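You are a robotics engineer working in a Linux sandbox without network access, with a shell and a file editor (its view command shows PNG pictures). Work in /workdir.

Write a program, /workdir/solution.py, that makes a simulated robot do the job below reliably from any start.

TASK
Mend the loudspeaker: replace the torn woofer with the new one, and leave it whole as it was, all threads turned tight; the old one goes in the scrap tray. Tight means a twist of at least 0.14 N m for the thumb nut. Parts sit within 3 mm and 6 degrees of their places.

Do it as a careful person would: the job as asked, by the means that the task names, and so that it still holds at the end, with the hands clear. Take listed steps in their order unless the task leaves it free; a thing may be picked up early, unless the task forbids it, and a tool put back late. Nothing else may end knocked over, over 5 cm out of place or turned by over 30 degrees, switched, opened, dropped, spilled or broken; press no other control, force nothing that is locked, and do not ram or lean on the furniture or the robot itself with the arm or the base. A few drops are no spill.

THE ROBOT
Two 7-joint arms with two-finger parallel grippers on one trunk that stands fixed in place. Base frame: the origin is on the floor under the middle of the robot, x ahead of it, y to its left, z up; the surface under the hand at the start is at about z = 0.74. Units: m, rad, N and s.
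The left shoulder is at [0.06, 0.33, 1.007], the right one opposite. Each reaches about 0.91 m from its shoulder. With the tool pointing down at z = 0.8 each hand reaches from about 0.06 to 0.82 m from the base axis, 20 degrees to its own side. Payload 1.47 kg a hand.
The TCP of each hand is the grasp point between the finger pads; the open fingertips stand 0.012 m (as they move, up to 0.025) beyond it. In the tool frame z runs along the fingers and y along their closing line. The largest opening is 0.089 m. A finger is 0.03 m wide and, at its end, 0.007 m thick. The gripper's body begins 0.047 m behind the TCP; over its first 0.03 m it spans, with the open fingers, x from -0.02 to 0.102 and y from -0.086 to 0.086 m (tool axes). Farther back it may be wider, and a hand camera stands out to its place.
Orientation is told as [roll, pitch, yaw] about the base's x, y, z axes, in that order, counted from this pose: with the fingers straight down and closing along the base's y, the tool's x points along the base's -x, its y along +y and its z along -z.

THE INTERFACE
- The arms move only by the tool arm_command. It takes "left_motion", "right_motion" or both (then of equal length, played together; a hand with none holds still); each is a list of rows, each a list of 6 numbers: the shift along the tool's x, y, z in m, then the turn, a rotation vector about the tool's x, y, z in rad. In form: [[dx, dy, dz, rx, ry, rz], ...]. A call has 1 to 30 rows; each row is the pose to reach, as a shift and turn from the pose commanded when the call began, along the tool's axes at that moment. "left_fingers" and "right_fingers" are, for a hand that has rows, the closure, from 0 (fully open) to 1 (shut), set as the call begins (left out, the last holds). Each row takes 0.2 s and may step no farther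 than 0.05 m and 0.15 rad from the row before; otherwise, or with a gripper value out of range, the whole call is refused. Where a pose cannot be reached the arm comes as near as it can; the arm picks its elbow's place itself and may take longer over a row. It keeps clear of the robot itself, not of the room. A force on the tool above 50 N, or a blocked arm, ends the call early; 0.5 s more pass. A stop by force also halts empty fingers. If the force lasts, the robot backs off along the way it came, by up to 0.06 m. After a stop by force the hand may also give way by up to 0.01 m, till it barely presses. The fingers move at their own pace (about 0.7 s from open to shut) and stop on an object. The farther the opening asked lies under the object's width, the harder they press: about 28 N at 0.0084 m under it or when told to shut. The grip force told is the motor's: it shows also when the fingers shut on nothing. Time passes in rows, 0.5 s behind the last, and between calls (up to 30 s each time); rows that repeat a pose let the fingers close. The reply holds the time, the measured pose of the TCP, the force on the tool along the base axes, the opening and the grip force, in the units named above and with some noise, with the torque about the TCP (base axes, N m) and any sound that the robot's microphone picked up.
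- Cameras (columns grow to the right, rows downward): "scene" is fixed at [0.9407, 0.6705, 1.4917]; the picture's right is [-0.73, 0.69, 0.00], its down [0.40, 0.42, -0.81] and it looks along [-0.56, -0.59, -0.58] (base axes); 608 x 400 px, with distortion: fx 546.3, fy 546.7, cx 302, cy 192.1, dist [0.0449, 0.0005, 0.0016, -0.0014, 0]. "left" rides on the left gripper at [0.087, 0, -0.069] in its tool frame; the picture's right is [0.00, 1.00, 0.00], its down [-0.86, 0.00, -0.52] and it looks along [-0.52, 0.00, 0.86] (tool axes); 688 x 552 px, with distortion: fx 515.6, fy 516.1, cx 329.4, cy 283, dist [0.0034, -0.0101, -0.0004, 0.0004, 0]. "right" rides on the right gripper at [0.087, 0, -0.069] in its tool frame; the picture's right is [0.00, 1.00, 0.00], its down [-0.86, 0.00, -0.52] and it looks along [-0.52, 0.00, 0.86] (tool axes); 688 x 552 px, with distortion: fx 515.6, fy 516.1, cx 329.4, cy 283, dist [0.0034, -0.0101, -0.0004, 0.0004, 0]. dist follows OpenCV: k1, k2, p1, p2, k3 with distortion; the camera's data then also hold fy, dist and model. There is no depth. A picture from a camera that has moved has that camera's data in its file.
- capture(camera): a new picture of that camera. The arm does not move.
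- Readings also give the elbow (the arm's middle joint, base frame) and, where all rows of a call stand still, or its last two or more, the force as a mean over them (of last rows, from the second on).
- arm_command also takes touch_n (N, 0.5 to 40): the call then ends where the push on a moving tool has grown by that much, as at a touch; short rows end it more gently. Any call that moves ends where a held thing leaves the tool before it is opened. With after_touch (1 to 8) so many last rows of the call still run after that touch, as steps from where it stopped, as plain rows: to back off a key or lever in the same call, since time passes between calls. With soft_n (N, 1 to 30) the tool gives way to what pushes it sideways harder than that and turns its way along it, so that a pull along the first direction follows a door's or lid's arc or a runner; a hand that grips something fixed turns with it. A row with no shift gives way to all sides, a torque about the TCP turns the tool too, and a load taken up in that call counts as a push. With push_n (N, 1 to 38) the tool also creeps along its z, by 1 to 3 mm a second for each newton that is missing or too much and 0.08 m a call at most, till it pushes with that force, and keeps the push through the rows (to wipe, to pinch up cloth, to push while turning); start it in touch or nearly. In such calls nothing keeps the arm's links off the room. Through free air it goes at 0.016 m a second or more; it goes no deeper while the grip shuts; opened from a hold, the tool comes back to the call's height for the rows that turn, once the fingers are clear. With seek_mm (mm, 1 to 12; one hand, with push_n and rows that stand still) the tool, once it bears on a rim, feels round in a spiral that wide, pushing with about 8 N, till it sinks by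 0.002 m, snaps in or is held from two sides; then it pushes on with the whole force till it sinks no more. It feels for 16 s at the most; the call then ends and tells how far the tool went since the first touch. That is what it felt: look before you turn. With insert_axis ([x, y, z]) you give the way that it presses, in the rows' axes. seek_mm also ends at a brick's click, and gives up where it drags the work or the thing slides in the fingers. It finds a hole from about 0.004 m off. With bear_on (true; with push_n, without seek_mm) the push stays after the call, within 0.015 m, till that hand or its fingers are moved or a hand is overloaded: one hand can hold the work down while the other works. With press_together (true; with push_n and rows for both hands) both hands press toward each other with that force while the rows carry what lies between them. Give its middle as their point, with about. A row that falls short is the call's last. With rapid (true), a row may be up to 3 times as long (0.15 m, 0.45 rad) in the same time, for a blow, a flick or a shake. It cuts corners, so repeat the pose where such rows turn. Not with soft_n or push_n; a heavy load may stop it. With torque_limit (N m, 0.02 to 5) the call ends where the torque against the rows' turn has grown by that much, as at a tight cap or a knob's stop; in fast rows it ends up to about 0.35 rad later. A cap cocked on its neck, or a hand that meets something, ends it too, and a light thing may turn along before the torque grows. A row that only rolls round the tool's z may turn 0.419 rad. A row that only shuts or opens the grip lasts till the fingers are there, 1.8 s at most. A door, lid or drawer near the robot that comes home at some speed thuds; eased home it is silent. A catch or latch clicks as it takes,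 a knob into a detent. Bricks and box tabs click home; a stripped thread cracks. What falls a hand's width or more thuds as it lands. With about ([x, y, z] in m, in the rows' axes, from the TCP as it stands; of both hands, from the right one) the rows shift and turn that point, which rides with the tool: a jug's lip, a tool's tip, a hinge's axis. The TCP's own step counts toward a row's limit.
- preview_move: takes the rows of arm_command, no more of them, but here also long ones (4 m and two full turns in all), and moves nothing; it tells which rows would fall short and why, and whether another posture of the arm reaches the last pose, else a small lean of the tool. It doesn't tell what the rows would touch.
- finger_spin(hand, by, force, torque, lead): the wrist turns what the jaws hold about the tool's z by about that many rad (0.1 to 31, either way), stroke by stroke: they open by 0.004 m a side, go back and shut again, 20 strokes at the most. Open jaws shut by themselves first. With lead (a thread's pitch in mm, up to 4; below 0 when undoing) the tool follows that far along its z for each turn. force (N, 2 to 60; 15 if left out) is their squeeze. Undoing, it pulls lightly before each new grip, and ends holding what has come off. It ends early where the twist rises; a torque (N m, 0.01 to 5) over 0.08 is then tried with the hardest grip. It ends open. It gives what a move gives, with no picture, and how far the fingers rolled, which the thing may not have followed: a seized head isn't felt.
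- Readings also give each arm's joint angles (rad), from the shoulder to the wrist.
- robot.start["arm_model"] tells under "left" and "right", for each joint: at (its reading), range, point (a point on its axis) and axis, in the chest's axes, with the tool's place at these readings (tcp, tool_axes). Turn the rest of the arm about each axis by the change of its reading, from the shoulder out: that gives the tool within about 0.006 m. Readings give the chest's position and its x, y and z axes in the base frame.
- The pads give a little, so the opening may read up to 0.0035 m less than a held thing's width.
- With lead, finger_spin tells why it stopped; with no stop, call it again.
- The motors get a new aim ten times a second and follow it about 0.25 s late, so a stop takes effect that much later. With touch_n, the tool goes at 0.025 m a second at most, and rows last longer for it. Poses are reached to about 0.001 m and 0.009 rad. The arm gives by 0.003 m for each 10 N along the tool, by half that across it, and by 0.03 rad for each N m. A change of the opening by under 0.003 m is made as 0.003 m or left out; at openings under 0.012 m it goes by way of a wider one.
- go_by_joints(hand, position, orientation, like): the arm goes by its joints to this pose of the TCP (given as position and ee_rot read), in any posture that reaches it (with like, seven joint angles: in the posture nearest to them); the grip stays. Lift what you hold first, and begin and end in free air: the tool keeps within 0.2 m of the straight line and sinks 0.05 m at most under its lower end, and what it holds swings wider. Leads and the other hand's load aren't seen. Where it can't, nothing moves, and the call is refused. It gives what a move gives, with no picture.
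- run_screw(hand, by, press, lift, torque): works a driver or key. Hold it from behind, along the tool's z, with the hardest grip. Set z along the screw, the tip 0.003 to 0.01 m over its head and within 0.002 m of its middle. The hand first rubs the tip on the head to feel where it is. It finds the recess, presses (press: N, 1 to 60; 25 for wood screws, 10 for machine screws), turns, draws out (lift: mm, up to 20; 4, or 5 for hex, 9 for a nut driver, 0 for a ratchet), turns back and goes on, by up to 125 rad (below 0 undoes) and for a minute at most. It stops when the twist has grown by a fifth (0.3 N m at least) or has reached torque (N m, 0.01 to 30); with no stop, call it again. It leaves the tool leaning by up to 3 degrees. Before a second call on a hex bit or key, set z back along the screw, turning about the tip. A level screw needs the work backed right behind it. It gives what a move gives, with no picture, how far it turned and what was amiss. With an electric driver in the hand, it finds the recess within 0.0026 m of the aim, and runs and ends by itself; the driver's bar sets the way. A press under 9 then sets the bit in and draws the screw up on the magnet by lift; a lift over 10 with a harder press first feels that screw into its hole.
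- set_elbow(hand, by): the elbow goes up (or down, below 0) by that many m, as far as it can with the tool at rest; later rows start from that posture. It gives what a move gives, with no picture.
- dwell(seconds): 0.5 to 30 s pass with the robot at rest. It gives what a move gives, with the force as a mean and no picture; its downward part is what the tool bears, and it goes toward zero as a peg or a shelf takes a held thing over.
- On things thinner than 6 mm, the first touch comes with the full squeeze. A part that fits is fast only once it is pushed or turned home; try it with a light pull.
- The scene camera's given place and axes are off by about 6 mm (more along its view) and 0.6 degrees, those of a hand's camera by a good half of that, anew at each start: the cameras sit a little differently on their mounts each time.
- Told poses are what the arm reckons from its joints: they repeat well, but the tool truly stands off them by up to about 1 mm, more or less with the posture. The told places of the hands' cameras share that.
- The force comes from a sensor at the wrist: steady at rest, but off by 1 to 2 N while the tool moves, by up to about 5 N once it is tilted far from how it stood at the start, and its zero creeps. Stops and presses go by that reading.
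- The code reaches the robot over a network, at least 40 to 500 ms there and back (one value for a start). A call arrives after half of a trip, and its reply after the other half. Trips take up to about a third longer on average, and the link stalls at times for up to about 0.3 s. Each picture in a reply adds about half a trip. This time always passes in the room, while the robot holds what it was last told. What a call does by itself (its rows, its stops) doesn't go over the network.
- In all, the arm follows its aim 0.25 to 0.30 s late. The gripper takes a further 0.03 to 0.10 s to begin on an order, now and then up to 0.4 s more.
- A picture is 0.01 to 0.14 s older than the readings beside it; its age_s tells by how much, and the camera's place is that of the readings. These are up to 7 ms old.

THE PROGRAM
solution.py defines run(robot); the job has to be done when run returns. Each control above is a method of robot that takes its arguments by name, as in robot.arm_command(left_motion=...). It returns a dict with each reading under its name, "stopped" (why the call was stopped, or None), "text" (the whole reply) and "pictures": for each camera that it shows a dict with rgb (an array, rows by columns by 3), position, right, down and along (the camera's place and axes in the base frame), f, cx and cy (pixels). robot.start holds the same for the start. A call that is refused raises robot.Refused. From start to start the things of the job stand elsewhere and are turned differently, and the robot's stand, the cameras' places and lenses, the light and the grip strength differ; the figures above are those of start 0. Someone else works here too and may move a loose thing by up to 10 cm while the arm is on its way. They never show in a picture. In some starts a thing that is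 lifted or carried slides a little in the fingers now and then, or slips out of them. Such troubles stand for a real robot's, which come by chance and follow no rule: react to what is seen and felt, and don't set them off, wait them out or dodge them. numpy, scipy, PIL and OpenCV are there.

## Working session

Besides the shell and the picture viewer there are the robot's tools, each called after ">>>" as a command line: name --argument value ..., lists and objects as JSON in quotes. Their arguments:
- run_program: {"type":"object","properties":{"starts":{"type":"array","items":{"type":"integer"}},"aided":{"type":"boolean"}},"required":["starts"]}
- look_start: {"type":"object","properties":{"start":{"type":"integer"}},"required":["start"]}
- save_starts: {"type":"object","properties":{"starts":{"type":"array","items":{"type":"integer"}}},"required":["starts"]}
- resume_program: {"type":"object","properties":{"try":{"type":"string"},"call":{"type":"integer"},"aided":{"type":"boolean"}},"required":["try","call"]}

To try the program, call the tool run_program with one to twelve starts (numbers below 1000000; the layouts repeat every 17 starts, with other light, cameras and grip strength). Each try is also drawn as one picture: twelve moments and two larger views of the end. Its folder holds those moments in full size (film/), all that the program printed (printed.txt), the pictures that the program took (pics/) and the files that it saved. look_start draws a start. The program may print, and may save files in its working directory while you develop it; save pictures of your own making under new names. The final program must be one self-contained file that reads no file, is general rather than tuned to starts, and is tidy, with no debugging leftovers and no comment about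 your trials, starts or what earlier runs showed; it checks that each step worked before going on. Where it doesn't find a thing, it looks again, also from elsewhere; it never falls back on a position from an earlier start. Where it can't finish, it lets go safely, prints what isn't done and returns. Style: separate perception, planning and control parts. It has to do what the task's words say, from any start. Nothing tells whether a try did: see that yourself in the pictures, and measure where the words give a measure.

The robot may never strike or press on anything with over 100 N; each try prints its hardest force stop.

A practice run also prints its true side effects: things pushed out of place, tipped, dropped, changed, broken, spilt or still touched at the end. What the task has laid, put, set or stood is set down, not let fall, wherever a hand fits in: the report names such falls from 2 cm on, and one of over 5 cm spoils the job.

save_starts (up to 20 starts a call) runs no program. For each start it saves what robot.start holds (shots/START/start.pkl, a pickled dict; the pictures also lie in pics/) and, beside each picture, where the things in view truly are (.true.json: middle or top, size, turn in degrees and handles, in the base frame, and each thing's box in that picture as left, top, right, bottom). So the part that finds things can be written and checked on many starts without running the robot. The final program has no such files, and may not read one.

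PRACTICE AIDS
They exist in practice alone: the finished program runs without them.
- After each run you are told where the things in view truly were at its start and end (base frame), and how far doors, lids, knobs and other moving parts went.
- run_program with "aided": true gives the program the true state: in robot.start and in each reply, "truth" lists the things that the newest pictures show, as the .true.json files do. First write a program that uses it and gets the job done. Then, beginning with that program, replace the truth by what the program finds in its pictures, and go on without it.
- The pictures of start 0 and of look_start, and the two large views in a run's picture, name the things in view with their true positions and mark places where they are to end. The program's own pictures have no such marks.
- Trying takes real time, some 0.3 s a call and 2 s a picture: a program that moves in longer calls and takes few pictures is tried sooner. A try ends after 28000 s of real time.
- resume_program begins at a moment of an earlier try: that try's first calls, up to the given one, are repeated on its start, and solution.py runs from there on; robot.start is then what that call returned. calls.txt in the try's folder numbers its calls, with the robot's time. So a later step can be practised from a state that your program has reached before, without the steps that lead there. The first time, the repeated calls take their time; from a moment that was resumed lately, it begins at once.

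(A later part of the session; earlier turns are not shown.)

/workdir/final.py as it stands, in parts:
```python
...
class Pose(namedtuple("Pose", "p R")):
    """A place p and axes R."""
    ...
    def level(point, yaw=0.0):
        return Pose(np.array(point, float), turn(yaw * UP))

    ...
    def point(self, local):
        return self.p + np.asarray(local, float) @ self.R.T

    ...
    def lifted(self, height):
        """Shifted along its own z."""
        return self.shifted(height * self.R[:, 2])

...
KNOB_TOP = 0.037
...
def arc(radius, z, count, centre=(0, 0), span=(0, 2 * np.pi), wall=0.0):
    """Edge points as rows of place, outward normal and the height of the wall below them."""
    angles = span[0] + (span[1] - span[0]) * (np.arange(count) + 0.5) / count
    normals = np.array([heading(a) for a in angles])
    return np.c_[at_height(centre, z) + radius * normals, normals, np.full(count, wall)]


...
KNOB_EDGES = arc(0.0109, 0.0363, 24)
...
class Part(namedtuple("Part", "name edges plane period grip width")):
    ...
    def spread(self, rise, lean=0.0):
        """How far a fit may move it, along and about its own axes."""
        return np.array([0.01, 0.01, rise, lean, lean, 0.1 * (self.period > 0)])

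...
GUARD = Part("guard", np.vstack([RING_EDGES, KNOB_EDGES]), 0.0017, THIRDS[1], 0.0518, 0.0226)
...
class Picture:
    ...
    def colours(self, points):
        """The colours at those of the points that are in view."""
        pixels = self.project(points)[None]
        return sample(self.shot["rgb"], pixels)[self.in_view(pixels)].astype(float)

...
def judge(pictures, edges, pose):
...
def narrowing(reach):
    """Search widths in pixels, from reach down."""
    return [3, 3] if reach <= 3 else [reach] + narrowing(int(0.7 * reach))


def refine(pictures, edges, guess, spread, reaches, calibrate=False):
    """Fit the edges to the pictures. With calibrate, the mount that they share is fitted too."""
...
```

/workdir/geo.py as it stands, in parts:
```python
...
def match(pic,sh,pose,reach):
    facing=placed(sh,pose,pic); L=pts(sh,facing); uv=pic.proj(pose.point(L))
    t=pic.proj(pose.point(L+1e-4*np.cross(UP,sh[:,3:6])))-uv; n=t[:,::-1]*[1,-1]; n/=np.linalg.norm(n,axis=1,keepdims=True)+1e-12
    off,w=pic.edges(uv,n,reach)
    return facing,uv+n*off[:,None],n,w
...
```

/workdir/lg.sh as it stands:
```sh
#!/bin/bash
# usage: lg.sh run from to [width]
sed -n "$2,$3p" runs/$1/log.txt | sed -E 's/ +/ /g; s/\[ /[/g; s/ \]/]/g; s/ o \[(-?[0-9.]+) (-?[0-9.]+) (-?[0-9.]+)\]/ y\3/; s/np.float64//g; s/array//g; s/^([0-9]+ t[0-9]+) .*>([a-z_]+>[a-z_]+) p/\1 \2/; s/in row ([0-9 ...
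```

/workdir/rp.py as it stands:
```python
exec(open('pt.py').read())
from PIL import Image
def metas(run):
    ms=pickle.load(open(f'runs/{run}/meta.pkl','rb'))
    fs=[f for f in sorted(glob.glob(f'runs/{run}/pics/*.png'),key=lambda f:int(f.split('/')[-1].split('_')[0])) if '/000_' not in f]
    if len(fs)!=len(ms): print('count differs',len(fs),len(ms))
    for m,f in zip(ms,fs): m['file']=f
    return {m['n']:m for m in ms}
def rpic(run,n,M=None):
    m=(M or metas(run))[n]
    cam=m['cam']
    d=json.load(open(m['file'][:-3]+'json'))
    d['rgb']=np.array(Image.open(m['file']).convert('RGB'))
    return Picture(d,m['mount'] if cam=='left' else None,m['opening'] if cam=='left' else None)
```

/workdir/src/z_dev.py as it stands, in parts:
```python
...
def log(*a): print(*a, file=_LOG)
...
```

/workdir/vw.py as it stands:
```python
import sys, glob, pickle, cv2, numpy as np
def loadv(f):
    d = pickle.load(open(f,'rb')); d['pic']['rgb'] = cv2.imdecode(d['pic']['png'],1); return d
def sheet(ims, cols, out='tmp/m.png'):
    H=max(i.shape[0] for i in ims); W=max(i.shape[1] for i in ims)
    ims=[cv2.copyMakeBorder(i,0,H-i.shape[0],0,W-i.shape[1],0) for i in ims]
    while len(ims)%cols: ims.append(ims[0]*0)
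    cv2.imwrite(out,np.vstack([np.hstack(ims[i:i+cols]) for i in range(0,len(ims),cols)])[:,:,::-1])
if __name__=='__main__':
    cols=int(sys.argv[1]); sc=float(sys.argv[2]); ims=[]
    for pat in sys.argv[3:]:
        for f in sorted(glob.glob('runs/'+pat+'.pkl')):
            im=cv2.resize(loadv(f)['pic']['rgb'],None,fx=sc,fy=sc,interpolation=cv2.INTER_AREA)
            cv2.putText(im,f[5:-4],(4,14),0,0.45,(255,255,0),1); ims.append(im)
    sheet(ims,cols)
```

```bash
cd /workdir && ./lg.sh 012_start49 520 545 210; echo; ./lg.sh 012_start30 466 486 210; echo;  ./lg.sh 012_start51 424 444 210
```

```text
396 t767 close_on>settle [0.6757 0.5003 0.8157] y-2.88 F [0.1 0.4 0.3] Mz 0.02 w 0.0337 q7 -0.187 es -0.05 
397 t768 close_on>settle [0.6759 0.4992 0.8171] y-2.88 F [-0.1 0.3 0.2] Mz 0.01 w 0.0337 q7 -0.183 es -0.05 
398 t769 close_on>settle [0.6754 0.5002 0.817] y-2.88 F [-0.1 0.3 0.3] Mz 0.01 w 0.0337 q7 -0.185 es -0.05 
399 t771 close_on>feel [0.6753 0.5003 0.7917] y-2.88 F [0. 0.5 0.3] Mz 0.02 w 0.0337 q7 -0.192 es -0.05 
400 t772 grip>fingers [0.6753 0.5004 0.792] y-2.88 F [-0.11 0.49 0.41] Mz 0.02 w 0.0226 q7 -0.192 es -0.05 
 # close_on ('guard', 'moved', ([-0.7, 0.4, 0.1]))
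401 pic fit>pick
 # pose_in_hand ('guard', 'p [0.6761 0.4999 0.7408] y -105.2 tilt 0.5 | err mm [0.3 -1.8 0.3] true yaw -105.0 tilt 0', 'a 0.86', 'change', ([0.4, 0.8, 0.8]), (0.5))
402 t774 pick>feel [0.6749 0.5004 0.808] y-2.88 F [0. 0.4 -0.3] Mz 0.01 w 0.0226 q7 -0.187 es -0.05 
403 t776 seat>carry [0.6752 0.5003 0.9447] y-2.878 F [0. 0.3 -0.3] Mz 0.03 w 0.0226 q7 -0.14 es -0.04 
404 t779 seat>carry [0.6857 0.2602 0.9444] y2.967 F [0. 0.2 0.] Mz 0.01 w 0.0 q7 -0.152 es -0.03 STOP row 10 (left hand): the held thing left the tool 
TROUBLE 404 the guard slipped out of the fingers
405 t780 free_hand>fingers p [0.6858 0.2603 0.944] y2.969 F [-0.16 0.37 0.25] Mz 0.01 w 0.0281 q7 -0.154 es -0.03 
-- pass after call 405
406 t782 two_views>view [0.6853 0.2602 0.9804] y2.969 F [0.1 0.3 0.] Mz 0.02 w 0.0281 q7 -0.145 es -0.02 
407 t784 two_views>view [0.6845 0.2648 0.9812] y1.731 F [-0.1 0.2 0.4] Mz 0.01 w 0.0888 q7 -1.326 es -0.01 
408 pic fit>look_at_cabinet>find>two_views>view
409 t789 two_views>view [0.6837 0.2568 0.981] y-1.951 F [-0.1 0.5 0.2] Mz 0.02 w 0.0888 q7 1.157 es -0.04 
410 pic fit>look_at_cabinet>find>two_views>view
 # recognise ('cabinet', 'p [0.6853 0.2604 0.8632] y -130.0 tilt 0.0 | err mm [-0.7 -1.8 1.2] true yaw -130.0 tilt 0', 0.95)
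 # nut_on_stud ('[(([0.666, 0.177, 0.862]), -132.0, 0), (([0.659, 0.14 , 0.862]), -93.0, 0), (([0.683, 0.345, 0.862]), 67.0, 0)]', None)
 # nut_on_stud ('[(([0.666, 0.177, 0.862]), -132.0, 0), (([0.659, 0.14 , 0.862]), -93.0, 0), (([0.683, 0.345, 0.862]), 67.0, 0)]', None)
 # nut_on_stud ('[(([0.666, 0.177, 0.862]), -132.0, 0), (([0.659, 0.14 , 0.862]), -93.0, 0), (([0.683, 0.345, 0.862]), 67.0, 0)]', None)
 # cabinet_exactly ('p [0.6853 0.2604 0.8631] y -130.0 tilt 0.0 | err mm [-0.7 -1.8 1.1] true yaw -130.0 tilt 0', ([0., 0., 0.]))
 # recognise ('guard', '[(([0.6862, 0.2656, 0.8745]), -127.0, 0)]', None)
411 t798 survey>view [0.6612 0.2942 1.083] y-0.953 F [0. 0.5 0.1] Mz 0.01 w 0.0888 q7 2.079 es -0.04 

349 t677 close_on>settle [0.7437 0.2728 0.8152] y3.049 F [0. 0.8 0.6] Mz 0.0 w 0.034 q7 -0.059 es -0.01 
350 t678 close_on>settle [0.7429 0.2731 0.8167] y3.058 F [0. 0.8 0.4] Mz 0.0 w 0.034 q7 -0.051 es -0.01 
351 t680 close_on>feel [0.743 0.2731 0.7908] y3.058 F [0.2 0.7 0.6] Mz 0.0 w 0.034 q7 -0.052 es -0.01 
352 t681 grip>fingers [0.7431 0.2731 0.7911] y3.058 F [0.17 0.85 0.69] Mz 0.0 w 0.0228 q7 -0.052 es -0.01 
 # close_on ('guard', 'moved', ([-0.1, -0.1, 0.]))
353 pic fit>pick
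 # pose_in_hand ('guard', 'p [0.7433 0.2735 0.7397] y -5.2 tilt 0.6 | err mm [-0.8 0.9 -0.8] true yaw -5.0 tilt 0', 'a 0.80', 'change', ([0.1, 0.4, 0.1]), (0.6))
354 t684 pick>feel [0.743 0.2729 0.8068] y3.058 F [0. 0.7 -0.2] Mz 0.0 w 0.0228 q7 -0.051 es -0.01 
355 t685 seat>carry [0.7428 0.2735 0.884] y3.059 F [-0.1 1. -0.4] Mz 0.01 w 0.0 q7 -0.042 es -0.01 STOP row 5 (left hand): the held thing left the tool 
TROUBLE 355 the guard slipped out of the fingers
356 t686 free_hand>fingers p [0.7425 0.2734 0.8843] y3.058 F [0.04 0.72 0.45] Mz 0.0 w 0.028 q7 -0.044 es -0.01 
-- pass after call 356
357 t688 two_views>view [0.7363 0.2735 0.9802] y3.058 F [0. 0.8 0.8] Mz 0.0 w 0.028 q7 -0.031 es -0.01 
358 t691 two_views>view [0.608 0.0759 0.9794] y1.398 F [0.1 1.1 0.1] Mz 0.01 w 0.0888 q7 -1.248 es 0.02 
359 pic fit>look_at_cabinet>find>two_views>view
360 t696 two_views>view [0.6047 0.0687 0.9798] y-2.281 F [-0.2 0.8 0.6] Mz 0.0 w 0.0888 q7 1.267 es -0.01 
361 pic fit>look_at_cabinet>find>two_views>view
 # recognise ('cabinet', 'p [0.6076 0.0725 0.8623] y -83.9 tilt 0.0 | err mm [-0. 0.7 0.3] true yaw -84.0 tilt 0', 0.94)
 # nut_on_stud ('[(([0.656, 0. , 0.862]), -85.0, 0), (([0.657, 0.14 , 0.862]), -28.0, 0), (([0.545, 0.128, 0.862]), -29.0, 0)]', None)
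 # nut_on_stud ('[(([0.656, 0. , 0.862]), -85.0, 0), (([0.657, 0.14 , 0.862]), -28.0, 0), (([0.545, 0.128, 0.862]), -29.0, 0)]', None)
 # nut_on_stud ('[(([0.656, 0. , 0.862]), -85.0, 0), (([0.657, 0.14 , 0.862]), -28.0, 0), (([0.545, 0.128, 0.862]), -29.0, 0)]', None)

328 t674 close_on>settle [0.4294 0.4007 0.8513] y-3.114 F [-0.1 0.2 -0.3] Mz 0.0 w 0.0347 q7 -0.131 es 0.01 
329 t675 close_on>settle [0.4286 0.4017 0.8518] y-3.114 F [-0.2 0.3 -0.4] Mz 0.0 w 0.0347 q7 -0.133 es 0.01 
330 t677 close_on>feel [0.4285 0.4014 0.8254] y-3.114 F [-0.2 0.1 -0.1] Mz 0.0 w 0.0347 q7 -0.147 es 0.00 
331 t679 grip>fingers [0.4286 0.4012 0.8257] y-3.114 F [-0.16 -0.57 0.1] Mz 0.0 w 0.0237 q7 -0.145 es 0.00 
 # close_on ('new woofer', 'moved', ([-0.1, -0. , -0.1]))
332 pic fit>pick
 # pose_in_hand ('new woofer', 'p [0.4286 0.4011 0.7992] y -118.4 tilt 0.1 | err mm [0.2 -1. -0.5] true yaw -119.0 tilt 0', 'a 0.97', 'change', ([0.1, 0.1, -0.7]), (0.1))
333 t681 pick>feel [0.4287 0.4012 0.8423] y-3.114 F [-0.1 0.1 -4.8] Mz -0.01 w 0.0237 q7 -0.134 es 0.01 
334 t682 seat>carry [0.4294 0.4017 0.9093] y-3.114 F [0. 0.3 -0.2] Mz 0.0 w 0.0 q7 -0.113 es 0.01 STOP row 4 (left hand): the held thing left the tool 
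TROUBLE 334 the new woofer slipped out of the fingers
335 t684 free_hand>fingers p [0.4294 0.4017 0.9093] y-3.114 F [-0.18 0.29 -0.23] Mz 0.0 w 0.0281 q7 -0.113 es 0.01 
-- pass after call 335
336 t686 two_views>view [0.4292 0.4015 0.9797] y-3.114 F [-0.2 0.3 -0.4] Mz 0.0 w 0.0281 q7 -0.106 es 0.02 
337 t689 two_views>view [0.6168 0.1717 0.9804] y1.558 F [0. 0.3 -0.1] Mz -0.01 w 0.0888 q7 -1.3 es 0.00 
338 pic fit>look_at_cabinet>find>two_views>view
339 t694 two_views>view [0.615 0.1655 0.9796] y-2.124 F [-0.1 0.3 -0.4] Mz -0.01 w 0.0888 q7 1.236 es -0.02 
340 pic fit>look_at_cabinet>find>two_views>view
 # recognise ('cabinet', 'p [0.6175 0.168 0.8617] y -77.1 tilt 0.0 | err mm [-0.1 -0.9 -0.3] true yaw -77.0 tilt 0', 0.92)
 # nut_on_stud ('[(([0.674, 0.103, 0.862]), -33.0, 0), (([0.659, 0.241, 0.862]), -24.0, 0), (([0.55 , 0.217, 0.862]), -23.0, 0)]', None)
 # nut_on_stud ('[(([0.674, 0.103, 0.862]), -33.0, 0), (([0.659, 0.241, 0.862]), -24.0, 0), (([0.55 , 0.217, 0.862]), -23.0, 0)]', None)
 # nut_on_stud ('[(([0.674, 0.103, 0.862]), -33.0, 0), (([0.659, 0.241, 0.862]), -24.0, 0), (([0.55 , 0.217, 0.862]), -23.0, 0)]', None)
```

```bash
cd /workdir && cat > tmp/stat1.py <<'EOF'
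import re,glob,collections,numpy as np
D=collections.defaultdict(list)
for f in sorted(glob.glob('runs/01[12]_*/log.txt')+glob.glob('runs/009_*/log.txt')):
    for i,l in enumerate(open(f)):
        m=re.search(r"# recognise \('([a-z ]+)', 'p \[(.*?)\] y .* tilt ([\d.]+) \| err mm \[(.*?)\] true yaw .* tilt (\d+)', ([\d.]+)\)",l)
        if m:
            name='nut' if 'nut' in m[1] else m[1]; p=np.array(m[2].split(),float); e=np.array(m[4].split(),float)
            D[name,'high' if p[2]>0.85 else 'low'].append((float(m[6]),np.abs(e).max(),float(m[3]),int(m[5]),f[5:-8],i+1))
        elif '# recognise' in l and 'None' in l: print(f,i+1,l[:150].strip())
for k,v in D.items():
    a=np.array([x[0] for x in v]); print(k,len(v),np.percentile(a,[0,2,10,50]).round(2))
    for x in sorted(v)[:4]: print('     ',x)
    for x in v:
        if x[1]>3.5 and x not in sorted(v)[:4]: print('   BIG',x)
EOF
python3 tmp/stat1.py | sed 's/np.float64//g'
```

```text
runs/009_start13/log.txt 455 # recognise ('guard', '[(array([0.7821, 0.2049, 0.7395]), -7.0, 0)]', None)
runs/009_start29/log.txt 336 # recognise ('guard', '[(array([0.6178, 0.0668, 0.8745]), -105.0, 0)]', None)
runs/011_start13/log.txt 757 # recognise ('torn woofer', '[(array([ 0.5371, -0.208 ,  0.8247]), 91.0, 94)]', None)
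runs/011_start45/log.txt 551 # recognise ('guard', '[(array([0.6785, 0.4641, 0.7395]), -120.0, 0)]', None)
runs/012_start30/log.txt 492 # recognise ('guard', '[(array([0.729 , 0.2767, 0.7395]), -6.0, 0)]', None)
runs/012_start49/log.txt 544 # recognise ('guard', '[(array([0.6862, 0.2656, 0.8745]), -127.0, 0)]', None)
runs/012_start51/log.txt 450 # recognise ('new woofer', '[(array([0.4297, 0.4019, 0.7997]), -122.0, 0)]', None)
runs/012_start66/log.txt 563 # recognise ('guard', '[(array([0.6243, 0.5608, 0.7395]), 18.0, 180)]', None)
('new woofer', 'low') 71 [0.95 0.95 0.96 0.97]
      (0.95, (0.3), 0.6, 0, '012_start52', 407)
      (0.95, (0.5), 0.4, 0, '012_start55', 425)
      (0.95, (0.6), 0.5, 0, '012_start55', 28)
      (0.95, (0.8), 0.7, 0, '011_start38', 416)
('scrap tray', 'low') 154 [0.67 0.88 0.93 0.97]
      (0.67, (9.0), 0.0, 0, '011_start13', 752)
      (0.86, (2.3), 0.0, 0, '009_start29', 432)
      (0.87, (2.4), 0.0, 0, '009_start29', 1077)
      (0.88, (2.0), 0.0, 0, '009_start20', 349)
('cabinet', 'high') 753 [0.85 0.87 0.9  0.94]
      (0.85, (0.2), 0.0, 0, '009_start10', 958)
      (0.86, (0.4), 0.0, 0, '009_start10', 351)
      (0.86, (0.4), 0.0, 0, '009_start10', 831)
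      (0.86, (0.4), 0.0, 0, '009_start10', 901)
('nut', 'high') 230 [0.72 0.75 0.83 0.87]
      (0.72, (2.5), 0.1, 0, '009_start17', 472)
      (0.73, (1.0), 0.2, 0, '012_start54', 508)
      (0.73, (2.1), 0.1, 0, '009_start17', 121)
      (0.73, (3.0), 0.0, 0, '012_start13', 522)
('guard', 'high') 108 [0.69 0.7  0.91 0.92]
      (0.69, (300.8), 0.4, 180, '012_start66', 592)
      (0.7, (300.7), 0.4, 180, '012_start66', 570)
      (0.7, (300.7), 0.4, 180, '012_start66', 642)
      (0.7, (300.8), 0.2, 180, '012_start66', 619)
('guard', 'low') 80 [0.63 0.9  0.91 0.92]
      (0.63, (5.6), 1.6, 0, '012_start66', 537)
      (0.89, (0.6), 0.2, 0, '012_start55', 365)
      (0.9, (0.3), 0.2, 0, '012_start55', 476)
      (0.9, (0.6), 0.3, 0, '012_start52', 456)
('torn woofer', 'high') 54 [0.93 0.93 0.94 0.96]
      (0.93, (0.7), 0.1, 0, '011_start13', 413)
      (0.93, (0.8), 0.1, 0, '011_start13', 503)
      (0.94, (0.2), 0.1, 0, '012_start52', 362)
      (0.94, (0.5), 0.1, 0, '011_start13', 680)
('torn woofer', 'low') 63 [0.95 0.96 0.96 0.97]
      (0.95, (1.2), 0.6, 0, '012_start66', 1102)
      (0.96, (0.4), 0.2, 0, '009_start2', 790)
      (0.96, (0.5), 0.1, 0, '011_start45', 990)
      (0.96, (0.5), 0.2, 0, '011_start10', 925)
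('new woofer', 'high') 33 [0.94 0.94 0.94 0.96]
      (0.94, (0.4), 0.2, 0, '012_start52', 444)
      (0.94, (0.4), 0.7, 0, '011_start44', 466)
      (0.94, (0.6), 0.1, 0, '012_start51', 496)
      (0.94, (0.7), 0.2, 0, '012_start55', 464)
```

```bash
cd /workdir && cat ex2.py | head -60; cat mk.sh; grep -n "== STEP\|-- pass" runs/012_start56/log.txt | awk -F: '{printf "%s | ", $2}' | sed 's/-- pass after call//g'; ./lg.sh 012_start56 330 470 150 | grep -v "#" | grep -v settle | head -100
```

```text
def run(robot):
    try: job(robot)
    except Exception: log(traceback.format_exc()); print('EXC')
def job(robot):
    L = Arm(robot,'left'); Rr = Arm(robot,'right')
    mode = {0.4323:'fine',0.3403:'fast',0.3455:'spin',0.3588:'offset',0.3482:'offset2',0.3558:'drag',0.4028:'medium'}[robot.start['left_position'][0]]
    log(mode)
    Rr.move([0.25,-0.45,1.1], rpy(0,0,0))
    L.joints([0.42,0.33,1.2], np.pi); L.snap('survey'); L.snap('scene','scene')
    def studs():
        N = np.array([t['centre'] for t in T['thumb nut']])*[1,1,0]
        return N.mean(0), N
    c, N = studs()
    def span(n, c):
        w = np.linspace(-2.85,2.85,115); a = np.arctan2(*(c-n)[1::-1])
        ok = w[np.abs(np.cos(home_yaw(n)+w-a))>0.6]
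        return home_yaw(n)+ok[0], ok[-1]-ok[0]
    if mode == 'drag':
        for r in (0.68,0.69,0.70,0.71,0.72):
            p = np.array([0.06+r,0.33,0.905]); d = L.cR.T@(p-L.cp)
            log(r, robot.preview_move(left_motion=[[float(v) for v in d]+[0,0,0]])['text'])
        d = (c-[0.06,0.33,0]); d /= np.linalg.norm(d); y = home_yaw(c)+np.pi/2
        L.joints(c+0.96*Z, y); L.grip(0.034); L.snap('a'); L.move(c+0.9178*Z, step=0.01); L.grip(0)
        for i in range(4): L.move(L.cp-0.01*d, step=0.003); 
        L.snap('b'); tr('speaker cabinet')
        L.move(L.cp+0.003*d); L.grip(0.034); L.move(L.cp+0.05*Z); L.snap('c'); tr('speaker cabinet')
        c, N = studs(); n = N[np.argmax(N[:,0])]
    else:
        n = N[np.argmin(np.abs(np.linalg.norm(N-[0.06,0.33,0],axis=1)-0.5))]
    y0, S = span(n, c); log(n, y0, S)
    L.joints(n+0.96*Z, home_yaw(n)); L.go(n+0.94*Z, y0, 0.029); L.settle(n+0.94*Z, y0); L.move(L.cp*[1,1,0]+0.9045*Z)
    def back(a, dz):
        k = int(np.ceil(abs(a)/0.41))
        L.cmd([[0]*6]*2+[[0,0,-0.017,0,0,0]]+[[0,0,-0.017,0,0,a*(j+1)/k] for j in range(k)]+[[0,0,-0.017,0,0,a],[0,0,dz,0,0,a],[0,0,dz,0,0,a]], 0.029, tag='back')
    def stroke(a, pull):
        k = int(np.ceil(abs(a)/0.41)); dz = a/2/np.pi*0.001
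        L.grip(0)
        L.cmd([[0,0,dz*(j+1)/k,0,0,a*(j+1)/k] for j in range(k)]+([[0,0,dz-pull,0,0,a]]*3 if pull else []), tag='stroke')
        return -(dz-pull)
    if mode in ('fine','fast','spin','medium','drag'):
        L.grip(0)
        if mode == 'fine':
            for j in range(10): L.roll(-0.04)
            L.roll(-2.6, -0.0004)
        else: L.roll(-3.0, -0.0004)
        L.snap('loose'); tr('thumb nut')
        if mode == 'drag':
            L.roll(3.0-S, -0.0004); back(S, 0.0008); stroke(-S, 0.0025)
        if mode == 'fine':
            L.roll(2.2, 0.0004)
            for j in range(40): L.roll(0.05)
        if mode in ('fast', 'medium'):
            L.grip(0.029); L.roll(3.0-S); L.grip(0)
            L.roll(S, 0.0005, step=0.41 if mode=='fast' else 0.19, torque_limit=0.08); L.snap('x'); tr('thumb nut')
            L.roll(0.6, step=0.03, torque_limit=0.1); L.call('dwell', seconds=0.5); L.snap('x'); tr('thumb nut')
            L.roll(0.6, step=0.03, torque_limit=0.1); L.call('dwell', seconds=0.5)
        if mode == 'spin':
            L.grip(0.029)
            L.call('finger_spin', hand='left', by=6, lead=1.0, force=30, torque=0.2); L.snap('x'); tr('thumb nut')
            L.grip(0); L.roll(0.6, step=0.03, torque_limit=0.2); L.call('dwell', seconds=0.5)
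#!/bin/bash
cd /workdir; cat src/[a-f]_*.py > final.py
if [ "$1" = final ]; then cp final.py solution.py; else cat final.py src/z_dev.py $1 > solution.py; fi
python3 -m pyflakes final.py 2>/dev/null; cd tmp && python3 -c "exec(open('../solution.py').read())" && wc -l ../final.py
== STEP get_ready [] |  2 | == STEP draw_near [] |  30 | == STEP take_off_nut [0] |  34 |  110 | == STEP take_off_nut [1] |  115 |  173 | == STEP take_off_nut [2] |  178 |  232 | == STEP take_off_guard [] |  237 |  265 | == STEP scrap_woofer [] |  270 |  298 | == STEP fit ['new woofer', 0.0] |  303 |  331 | == STEP fit ['guard', 0.004] |  336 |  358 | == STEP put_on_nut [0] |  363 |  383 |  446 | == STEP put_on_nut [1] |  451 |  470 |  550 | == STEP put_on_nut [2] |  555 |  573 |  642 | == STEP scrap_woofer [] |  647 | 258 t530 set_down>carry [0.5997 0.129 0.9436] y1.807 F [-0.3 0.6 0.6] Mz -0.02 w 0.0229 q7 -1.052 es -0.02 
259 t532 set_down>carry [0.7149 0.3399 0.943] y-3.142 F [-0.6 0. 0.] Mz -0.01 w 0.0229 q7 -0.185 es -0.05 
260 t534 set_down>carry [0.7145 0.3389 0.827] y3.14 F [-0.2 0.2 0.4] Mz -0.01 w 0.0229 q7 -0.232 es -0.06 
261 pic take_off_guard>set_down>carry>check_hold
262 t537 set_down>feel [0.7149 0.3384 0.7974] y3.14 F [-0.6 0.3 0.3] Mz -0.01 w 0.0229 q7 -0.239 es -0.06 
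263 t540 lower_on>feel [0.7154 0.3391 0.7912] y3.14 F [-0.5 0.4 1.7] Mz -0.03 w 0.0229 q7 -0.241 es -0.06 STOP row 11 (left hand): the force on the to
264 t541 let_go>fingers [0.7154 0.339 0.7911] y3.14 F [-0.42 0.15 1.07] Mz -0.01 w 0.0332 q7 -0.241 es -0.06 
265 t542 set_down>let_go [0.7153 0.339 0.8269] y3.14 F [-0.6 0.3 -0.1] Mz -0.01 w 0.0332 q7 -0.227 es -0.06 
-- pass after call 265
266 t545 two_views>view [0.7154 0.3398 0.9793] y3.14 F [-0.7 -0.2 0.3] Mz -0.02 w 0.0332 q7 -0.166 es -0.04 
267 t548 two_views>view [0.7312 0.2904 0.9806] y1.861 F [-0.3 0.2 0.7] Mz -0.01 w 0.0888 q7 -1.288 es -0.01 
268 pic take_off_guard>find>two_views>view
269 t553 two_views>view [0.7297 0.3879 0.9805] y-1.827 F [-0.9 0.1 0.7] Mz -0.01 w 0.0888 q7 1.061 es -0.03 
270 pic take_off_guard>find>two_views>view
== STEP scrap_woofer []
-- pass after call 270
271 t559 two_views>view [0.4423 -0.1832 0.982] y-2.848 F [-0.5 0.6 0.6] Mz -0.01 w 0.0888 q7 1.114 es -0.03 
272 pic scrap_woofer>find>two_views>view
273 t564 two_views>view [0.3605 -0.2347 0.9821] y0.836 F [-0.4 0.3 0.5] Mz -0.01 w 0.0888 q7 -1.21 es 0.00 
274 pic scrap_woofer>find>two_views>view
275 t570 two_views>view [0.6016 0.1319 0.9807] y1.482 F [-0.1 0.5 0.4] Mz -0.01 w 0.0888 q7 -1.375 es -0.02 
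276 pic scrap_woofer>find>two_views>view
277 t576 two_views>view [0.5999 0.1255 0.9813] y-2.198 F [-0.5 0.5 0.9] Mz -0.02 w 0.0888 q7 1.147 es -0.05 
278 pic scrap_woofer>find>two_views>view
279 t582 pick>close_on [0.6009 0.1287 0.981] y1.805 F [-0.5 0.7 0.8] Mz -0.02 w 0.0349 q7 -1.045 es -0.02 
280 t583 pick>close_on [0.6011 0.1286 0.9288] y1.808 F [-0.9 0.7 0.7] Mz -0.01 w 0.0349 q7 -1.061 es -0.03 
281 pic scrap_woofer>pick>close_on
283 t586 close_on>feel [0.5993 0.1288 0.8879] y1.808 F [-0.3 0.6 1.] Mz -0.01 w 0.0349 q7 -1.072 es -0.03 
288 t592 grip>fingers [0.5996 0.1293 0.8881] y1.808 F [-0.93 0.6 0.92] Mz 0.02 w 0.0239 q7 -1.073 es -0.03 
289 pic scrap_woofer>pick
290 t594 pick>feel [0.5994 0.1293 0.9041] y1.808 F [-0.7 0.5 -3.9] Mz -0.01 w 0.0239 q7 -1.068 es -0.03 
291 t596 set_down>carry [0.5997 0.1289 0.9744] y1.808 F [-0.6 0. -4.3] Mz -0.01 w 0.0239 q7 -1.044 es -0.02 
292 t600 set_down>carry [0.3931 -0.1963 0.9731] y2.093 F [-0.1 0.4 -3.9] Mz -0.02 w 0.0239 q7 -0.075 es -0.01 
293 t602 set_down>carry [0.3933 -0.1959 0.862] y2.092 F [-0.3 0.7 -3.8] Mz -0.01 w 0.0239 q7 -0.094 es -0.02 
294 pic scrap_woofer>set_down>carry>check_hold
295 t604 set_down>feel [0.3932 -0.1958 0.8334] y2.092 F [-0.4 0.5 -3.8] Mz -0.01 w 0.0239 q7 -0.096 es -0.02 
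296 t608 lower_on>feel [0.3935 -0.1958 0.8261] y2.092 F [0.2 0.1 -1.9] Mz 0.0 w 0.0239 q7 -0.098 es -0.01 STOP row 12 (left hand): the force on the to
297 t609 let_go>fingers [0.3935 -0.1959 0.8263] y2.092 F [-0.17 0.12 -0.14] Mz -0.02 w 0.0344 q7 -0.098 es -0.01 
298 t610 set_down>let_go [0.3933 -0.1954 0.8618] y2.092 F [-0.3 0.3 1.3] Mz -0.01 w 0.0344 q7 -0.091 es -0.01 
-- pass after call 298
299 t612 two_views>view [0.3932 -0.1953 0.9796] y2.092 F [-0.3 0.9 0.6] Mz -0.01 w 0.0344 q7 -0.075 es -0.01 
300 t615 two_views>view [0.3601 -0.2331 0.98] y0.838 F [-0.2 0.1 0.8] Mz -0.01 w 0.0888 q7 -1.199 es 0.01 
301 pic scrap_woofer>find>two_views>view
302 t620 two_views>view [0.4414 -0.1812 0.9804] y-2.843 F [-0.4 0.2 0.8] Mz -0.02 w 0.0888 q7 1.119 es -0.03 
303 pic scrap_woofer>find>two_views>view
== STEP fit ['new woofer', 0.0]
-- pass after call 303
304 t626 two_views>view [0.5966 0.1267 0.98] y-2.196 F [-0.6 0.5 0.9] Mz -0.02 w 0.0888 q7 1.148 es -0.05 
305 pic fit>look_at_cabinet>find>two_views>view
306 t630 two_views>view [0.5989 0.1334 0.98] y1.489 F [-0.6 0.4 0.2] Mz -0.01 w 0.0888 q7 -1.365 es -0.02 
307 pic fit>look_at_cabinet>find>two_views>view
308 t636 two_views>view [0.4342 0.3866 0.9804] y2.051 F [0.1 0.4 1.] Mz -0.02 w 0.0888 q7 -1.098 es 0.05 
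309 pic fit>find>two_views>view
310 t641 two_views>view [0.4254 0.4314 0.981] y-1.628 F [-0.7 0.5 0.7] Mz -0.02 w 0.0888 q7 1.293 es 0.02 
311 pic fit>find>two_views>view
312 t645 pick>close_on [0.4228 0.4077 0.9805] y-2.332 F [-0.1 0.3 0.6] Mz -0.01 w 0.034 q7 0.672 es 0.02 
313 t647 pick>close_on [0.4237 0.4079 0.8668] y-2.329 F [-0.1 0.2 1.5] Mz -0.02 w 0.034 q7 0.648 es 0.01 
314 pic fit>pick>close_on
317 t652 close_on>feel [0.4262 0.4075 0.8255] y-2.337 F [-0.3 0.6 1.3] Mz -0.01 w 0.034 q7 0.607 es 0.01 
318 t653 grip>fingers [0.426 0.4076 0.8256] y-2.337 F [-0.75 1.12 1.66] Mz -0.02 w 0.0235 q7 0.607 es 0.01 
319 pic fit>pick
320 t655 pick>feel [0.4262 0.4077 0.8423] y-2.337 F [-0.4 0.5 -4.1] Mz -0.02 w 0.0235 q7 0.62 es 0.01 
321 t657 seat>carry [0.426 0.4087 0.9736] y-2.337 F [-0.7 0.1 -3.7] Mz -0.01 w 0.0235 q7 0.665 es 0.03 
322 t661 seat>carry [0.6001 0.1301 0.9731] y-2.382 F [-0.5 0.8 -4.] Mz -0.01 w 0.0235 q7 1.114 es 0.00 
323 pic fit>seat>carry>check_hold
324 t666 seat>feel [0.5991 0.1293 0.9046] y-2.384 F [-0.4 0.2 -3.9] Mz -0.02 w 0.0235 q7 1.114 es 0.00 
325 pic fit>seat>check_hold
329 t674 seat>feel [0.6004 0.129 0.8877] y-2.379 F [-0.3 0.1 -2.1] Mz 0.0 w 0.0235 q7 1.121 es 0.00 STOP row 22 (left hand): the force on the tool cha
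330 t675 let_go>fingers [0.6005 0.1289 0.8878] y-2.381 F [-0.26 0.18 0.27] Mz -0.02 w 0.0344 q7 1.119 es 0.00 
331 t677 seat>let_go [0.6001 0.1292 0.9219] y-2.379 F [-0.2 0.6 0.9] Mz -0.02 w 0.0344 q7 1.119 es 0.00 
-- pass after call 331
332 t678 two_views>view [0.5998 0.1295 0.9794] y-2.379 F [-0.1 0.1 0.7] Mz -0.03 w 0.0344 q7 1.119 es 0.00 
333 t679 two_views>view [0.5968 0.1259 0.9792] y-2.199 F [-0.6 0.4 0.9] Mz -0.02 w 0.0888 q7 1.307 es 0.00 
334 pic fit>look_at_cabinet>find>two_views>view
335 t684 two_views>view [0.5996 0.133 0.98] y1.48 F [-0.5 0.4 0.7] Mz -0.02 w 0.0888 q7 -1.232 es 0.02 
336 pic fit>look_at_cabinet>find>two_views>view
== STEP fit ['guard', 0.004]
-- pass after call 336
337 t696 two_views>view [0.73 0.2896 0.9807] y1.855 F [-0.5 -0.2 1.] Mz -0.02 w 0.0888 q7 -1.176 es 0.01 
338 pic fit>find>two_views>view
339 t701 two_views>view [0.7282 0.3876 0.98] y-1.829 F [-0.8 0.5 0.8] Mz -0.03 w 0.0888 q7 1.162 es -0.01 
340 pic fit>find>two_views>view
341 t706 pick>close_on [0.7157 0.3384 0.9804] y3.131 F [-0.3 0.7 1.] Mz -0.03 w 0.0332 q7 -0.028 es -0.00 
342 t708 pick>close_on [0.7157 0.3384 0.831] y3.133 F [-0.4 0.1 0.6] Mz -0.01 w 0.0332 q7 -0.028 es -0.00 
343 pic fit>pick>close_on
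346 t713 close_on>feel [0.7157 0.3386 0.7911] y3.133 F [-0.1 -0.1 1.1] Mz -0.02 w 0.0332 q7 -0.024 es -0.00 
347 t714 grip>fingers [0.7156 0.3387 0.791] y3.133 F [-0.32 0.09 0.89] Mz -0.02 w 0.0229 q7 -0.024 es -0.00 
348 pic fit>pick
349 t716 pick>feel [0.7152 0.3388 0.8073] y3.133 F [-0.5 0.3 0.2] Mz -0.03 w 0.0229 q7 -0.024 es -0.00 
350 t719 seat>carry [0.7158 0.3383 0.9438] y3.133 F [-0.6 0. 0.4] Mz -0.02 w 0.0229 q7 -0.023 es -0.00 
351 t721 seat>carry [0.5998 0.1299 0.9428] y1.81 F [-0.1 0.7 0.7] Mz -0.02 w 0.0229 q7 -0.894 es 0.02 
```

```bash
cd /workdir && cat pt.py | head -50; cat > tmp/g1.py <<'EOF'
exec(open('rp.py').read())
import re
for run in ['012_start66','012_start56','012_start49','012_start30','012_start53','012_start58','011_start45','011_start43','011_start38']:
    M=metas(run); L=open(f'runs/{run}/log.txt').read().split('\n'); last=[]
    for l in L:
        m=re.match(r'(\d+) pic .*two_views',l)
        if m: last=(last+[int(m[1])])[-2:]
        m=re.search(r"# recognise \('(guard|new woofer|torn woofer)', 'p \[(.*?)\] y ([-\d.]+)",l)
        if m:
            pose=Pose.level(np.array(m[2].split(),float),np.radians(float(m[3])))
            pics=[rpic(run,n,M) for n in last]
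            if m[1]!='guard':
                f=refine(pics,GUARD.edges,pose.lifted(0.003),GUARD.spread(0.004,0.05),narrowing(12)); pose=f.pose
            top=np.vstack([p.colours(pose.point(arc(0.007,KNOB_TOP,24)[:,:3])) for p in pics])
            print(run,m[1],round(pose.p[2],3),'all %.2f knob %.2f'%(judge(pics,GUARD.edges,pose).agreement,judge(pics,KNOB_EDGES,pose).agreement),np.median(top,axis=0))
EOF
python3 tmp/g1.py | awk '{k=$1" "$2" "$3" "($4>0.85); if (c[k]++<1) print}'
```

```text
import sys, glob, pickle, json, time
exec(open('src/a_head.py').read()+open('src/b_see.py').read())
from vw import loadv, sheet
np.set_printoptions(precision=4, suppress=True, linewidth=200)
def overlay(pic,items,sc=1.0,text=''):
    im=cv2.resize((255*(pic.shot['rgb']/255.)**0.7).astype(np.uint8),None,fx=sc,fy=sc,interpolation=cv2.INTER_CUBIC if sc>1 else cv2.INTER_AREA)
    cs,_=cv2.findContours(cv2.resize(pic.clear,None,fx=sc,fy=sc),cv2.RETR_LIST,cv2.CHAIN_APPROX_SIMPLE); cv2.drawContours(im,cs,-1,(255,0,255),1)
    for e,pose in items:
        for q in pic.trace(e,pose)[1]: cv2.circle(im,tuple((((q+.5)*sc-.5)*16).round().astype(int).tolist()),14,(0,255,0),-1,cv2.LINE_AA,4)
    cv2.putText(im,text,(4,14),0,0.45,(255,255,0),1)
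    return im
def true_poses(tr,name):
    out=[]
    for t in tr:
        if t['name']!=name or ('centre' not in t and name!='scrap tray'): continue
        a=np.radians(t['yaw']); c=np.array(t.get('centre',t.get('top')))
        if name=='speaker cabinet': p=at_height(c-0.042*heading(a),0.862)
        elif 'woofer' in name: p=c-0.007*heading(a)+0.0187*UP
        elif 'guard' in name: p=c-0.007*heading(a)-0.0185*UP
        elif 'nut' in name: p=c-0.009*UP
        else: p=at_height(c,0.74)
        out.append((Pose.level(p,a),t.get('tilt',0)))
    return out
def err(s,t,period):
    if s is None: return 'NONE'
    return '%5.1f %5.1fz %5.1f° a%.2f s%.2f'%(1000*apart(s.pose.p,t.p),1000*(s.pose.p[2]-t.p[2]),np.degrees(wrap(s.pose.yaw-t.yaw,period or 1e-9)),s.agreement,s.share)
012_start66 new woofer 0.802 all 0.75 knob -0.20 [150.5 121.5  43. ]
012_start66 guard 0.866 all 0.93 knob 0.86 [29.5 29.  30.5]
012_start66 guard 0.739 all 0.92 knob 0.89 [49.5 48.  48. ]
012_start66 torn woofer 0.865 all 0.69 knob 0.01 [69.  63.5 54.5]
012_start66 torn woofer 0.802 all 0.79 knob -0.14 [62.5 55.5 53. ]
012_start66 new woofer 0.864 all 0.68 knob 0.04 [99.5 76.5 24. ]
012_start66 guard 0.745 all 0.63 knob 0.65 [71.  66.  60.5]
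012_start66 guard 0.864 all 0.70 knob -0.06 [102.   77.5  24. ]
012_start56 new woofer 0.801 all 0.73 knob -0.15 [127.  99.  29.]
012_start56 guard 0.866 all 0.90 knob 0.87 [20.  19.5 21. ]
012_start56 guard 0.739 all 0.93 knob 0.91 [32.  30.5 31. ]
012_start56 torn woofer 0.864 all 0.66 knob -0.09 [68.  59.5 53. ]
012_start56 torn woofer 0.802 all 0.82 knob 0.01 [78.  73.5 69. ]
012_start56 new woofer 0.864 all 0.65 knob -0.04 [71.  52.5 13. ]
012_start49 new woofer 0.802 all 0.74 knob -0.19 [129.5 101.5  33.5]
012_start49 guard 0.867 all 0.92 knob 0.85 [28.5 27.  31. ]
012_start49 guard 0.74 all 0.93 knob 0.89 [41.  39.5 43. ]
012_start49 torn woofer 0.865 all 0.69 knob -0.04 [68.  60.5 55. ]
012_start49 torn woofer 0.803 all 0.80 knob -0.10 [58.5 51.5 50.5]
012_start49 new woofer 0.865 all 0.68 knob 0.02 [92. 71. 22.]
012_start49 guard 0.876 all 0.91 knob 0.84 [31.  29.5 33. ]
012_start30 new woofer 0.802 all 0.74 knob -0.20 [166.5 132.5  46. ]
012_start30 guard 0.866 all 0.92 knob 0.92 [49.5 50.  53. ]
012_start30 guard 0.74 all 0.94 knob 0.91 [54.  54.  56.5]
012_start30 torn woofer 0.864 all 0.66 knob -0.03 [101.   83.5  76.5]
012_start30 torn woofer 0.803 all 0.89 knob 0.00 [nan nan nan]
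012_start30 new woofer 0.864 all 0.66 knob -0.06 [99.5 78.5 27.5]
012_start53 new woofer 0.801 all 0.74 knob -0.18 [124.5  93.   32.5]
012_start53 guard 0.866 all 0.92 knob 0.84 [36.  32.5 32.5]
012_start53 guard 0.74 all 0.93 knob 0.89 [52. 48. 47.]
012_start53 torn woofer 0.864 all 0.66 knob -0.06 [83. 71. 56.]
012_start53 torn woofer 0.801 all 0.80 knob -0.10 [68.5 60.  53.5]
012_start53 new woofer 0.863 all 0.70 knob -0.07 [129.   95.   27.5]
012_start58 new woofer 0.802 all 0.78 knob -0.13 [153.  123.   38.5]
012_start58 guard 0.867 all 0.91 knob 0.78 [13.  11.5 12. ]
012_start58 guard 0.74 all 0.93 knob 0.90 [40.  37.5 36. ]
012_start58 torn woofer 0.865 all 0.67 knob 0.01 [53.  43.5 35.5]
012_start58 torn woofer 0.802 all 0.81 knob -0.10 [64.5 60.  55.5]
012_start58 new woofer 0.864 all 0.68 knob 0.03 [77. 57. 15.]
012_start58 guard 0.866 all 0.92 knob 0.88 [14.5 13.  13.5]
011_start45 new woofer 0.801 all 0.74 knob -0.15 [122.   96.5  30. ]
011_start45 guard 0.865 all 0.92 knob 0.84 [29.5 30.  33. ]
011_start45 guard 0.738 all 0.93 knob 0.90 [34.  34.  36.5]
011_start45 torn woofer 0.863 all 0.70 knob 0.04 [65.  57.5 49.5]
011_start45 torn woofer 0.801 all 0.80 knob -0.13 [70. 61. 53.]
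011_start45 new woofer 0.863 all 0.67 knob -0.06 [91.5 69.  24.5]
011_start45 guard 0.739 all 0.94 knob 0.91 [36.  35.5 38. ]
011_start43 new woofer 0.8 all 0.73 knob -0.06 [123.5  96.   34.5]
011_start43 guard 0.865 all 0.92 knob 0.88 [31.5 30.  30. ]
011_start43 guard 0.738 all 0.91 knob 0.90 [38. 36. 36.]
011_start43 torn woofer 0.863 all 0.67 knob -0.12 [66.5 60.5 53. ]
011_start43 torn woofer 0.8 all 0.77 knob -0.09 [68.  53.5 49. ]
011_start43 new woofer 0.863 all 0.67 knob -0.07 [88.5 67.  19.5]
011_start38 new woofer 0.801 all 0.76 knob -0.19 [144. 115.  41.]
011_start38 guard 0.865 all 0.93 knob 0.87 [33.  32.5 34. ]
011_start38 guard 0.738 all 0.92 knob 0.89 [36. 35. 35.]
011_start38 torn woofer 0.864 all 0.66 knob -0.16 [72.5 65.5 48.5]
011_start38 torn woofer 0.801 all 0.78 knob -0.14 [71.  62.5 57. ]
011_start38 new woofer 0.863 all 0.68 knob -0.10 [102.   76.5  23.5]
011_start38 guard 0.739 all 0.93 knob 0.91 [38.5 38.  38.5]
011_start38 guard 0.866 all 0.94 knob 0.94 [30.  30.5 32. ]
numpy/_core/fromnumeric.py:3860: RuntimeWarning: Mean of empty slice.
  return _methods._mean(a, axis=axis, dtype=dtype,
numpy/_core/_methods.py:136: RuntimeWarning: invalid value encountered in divide
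  ret = um.true_divide(
```

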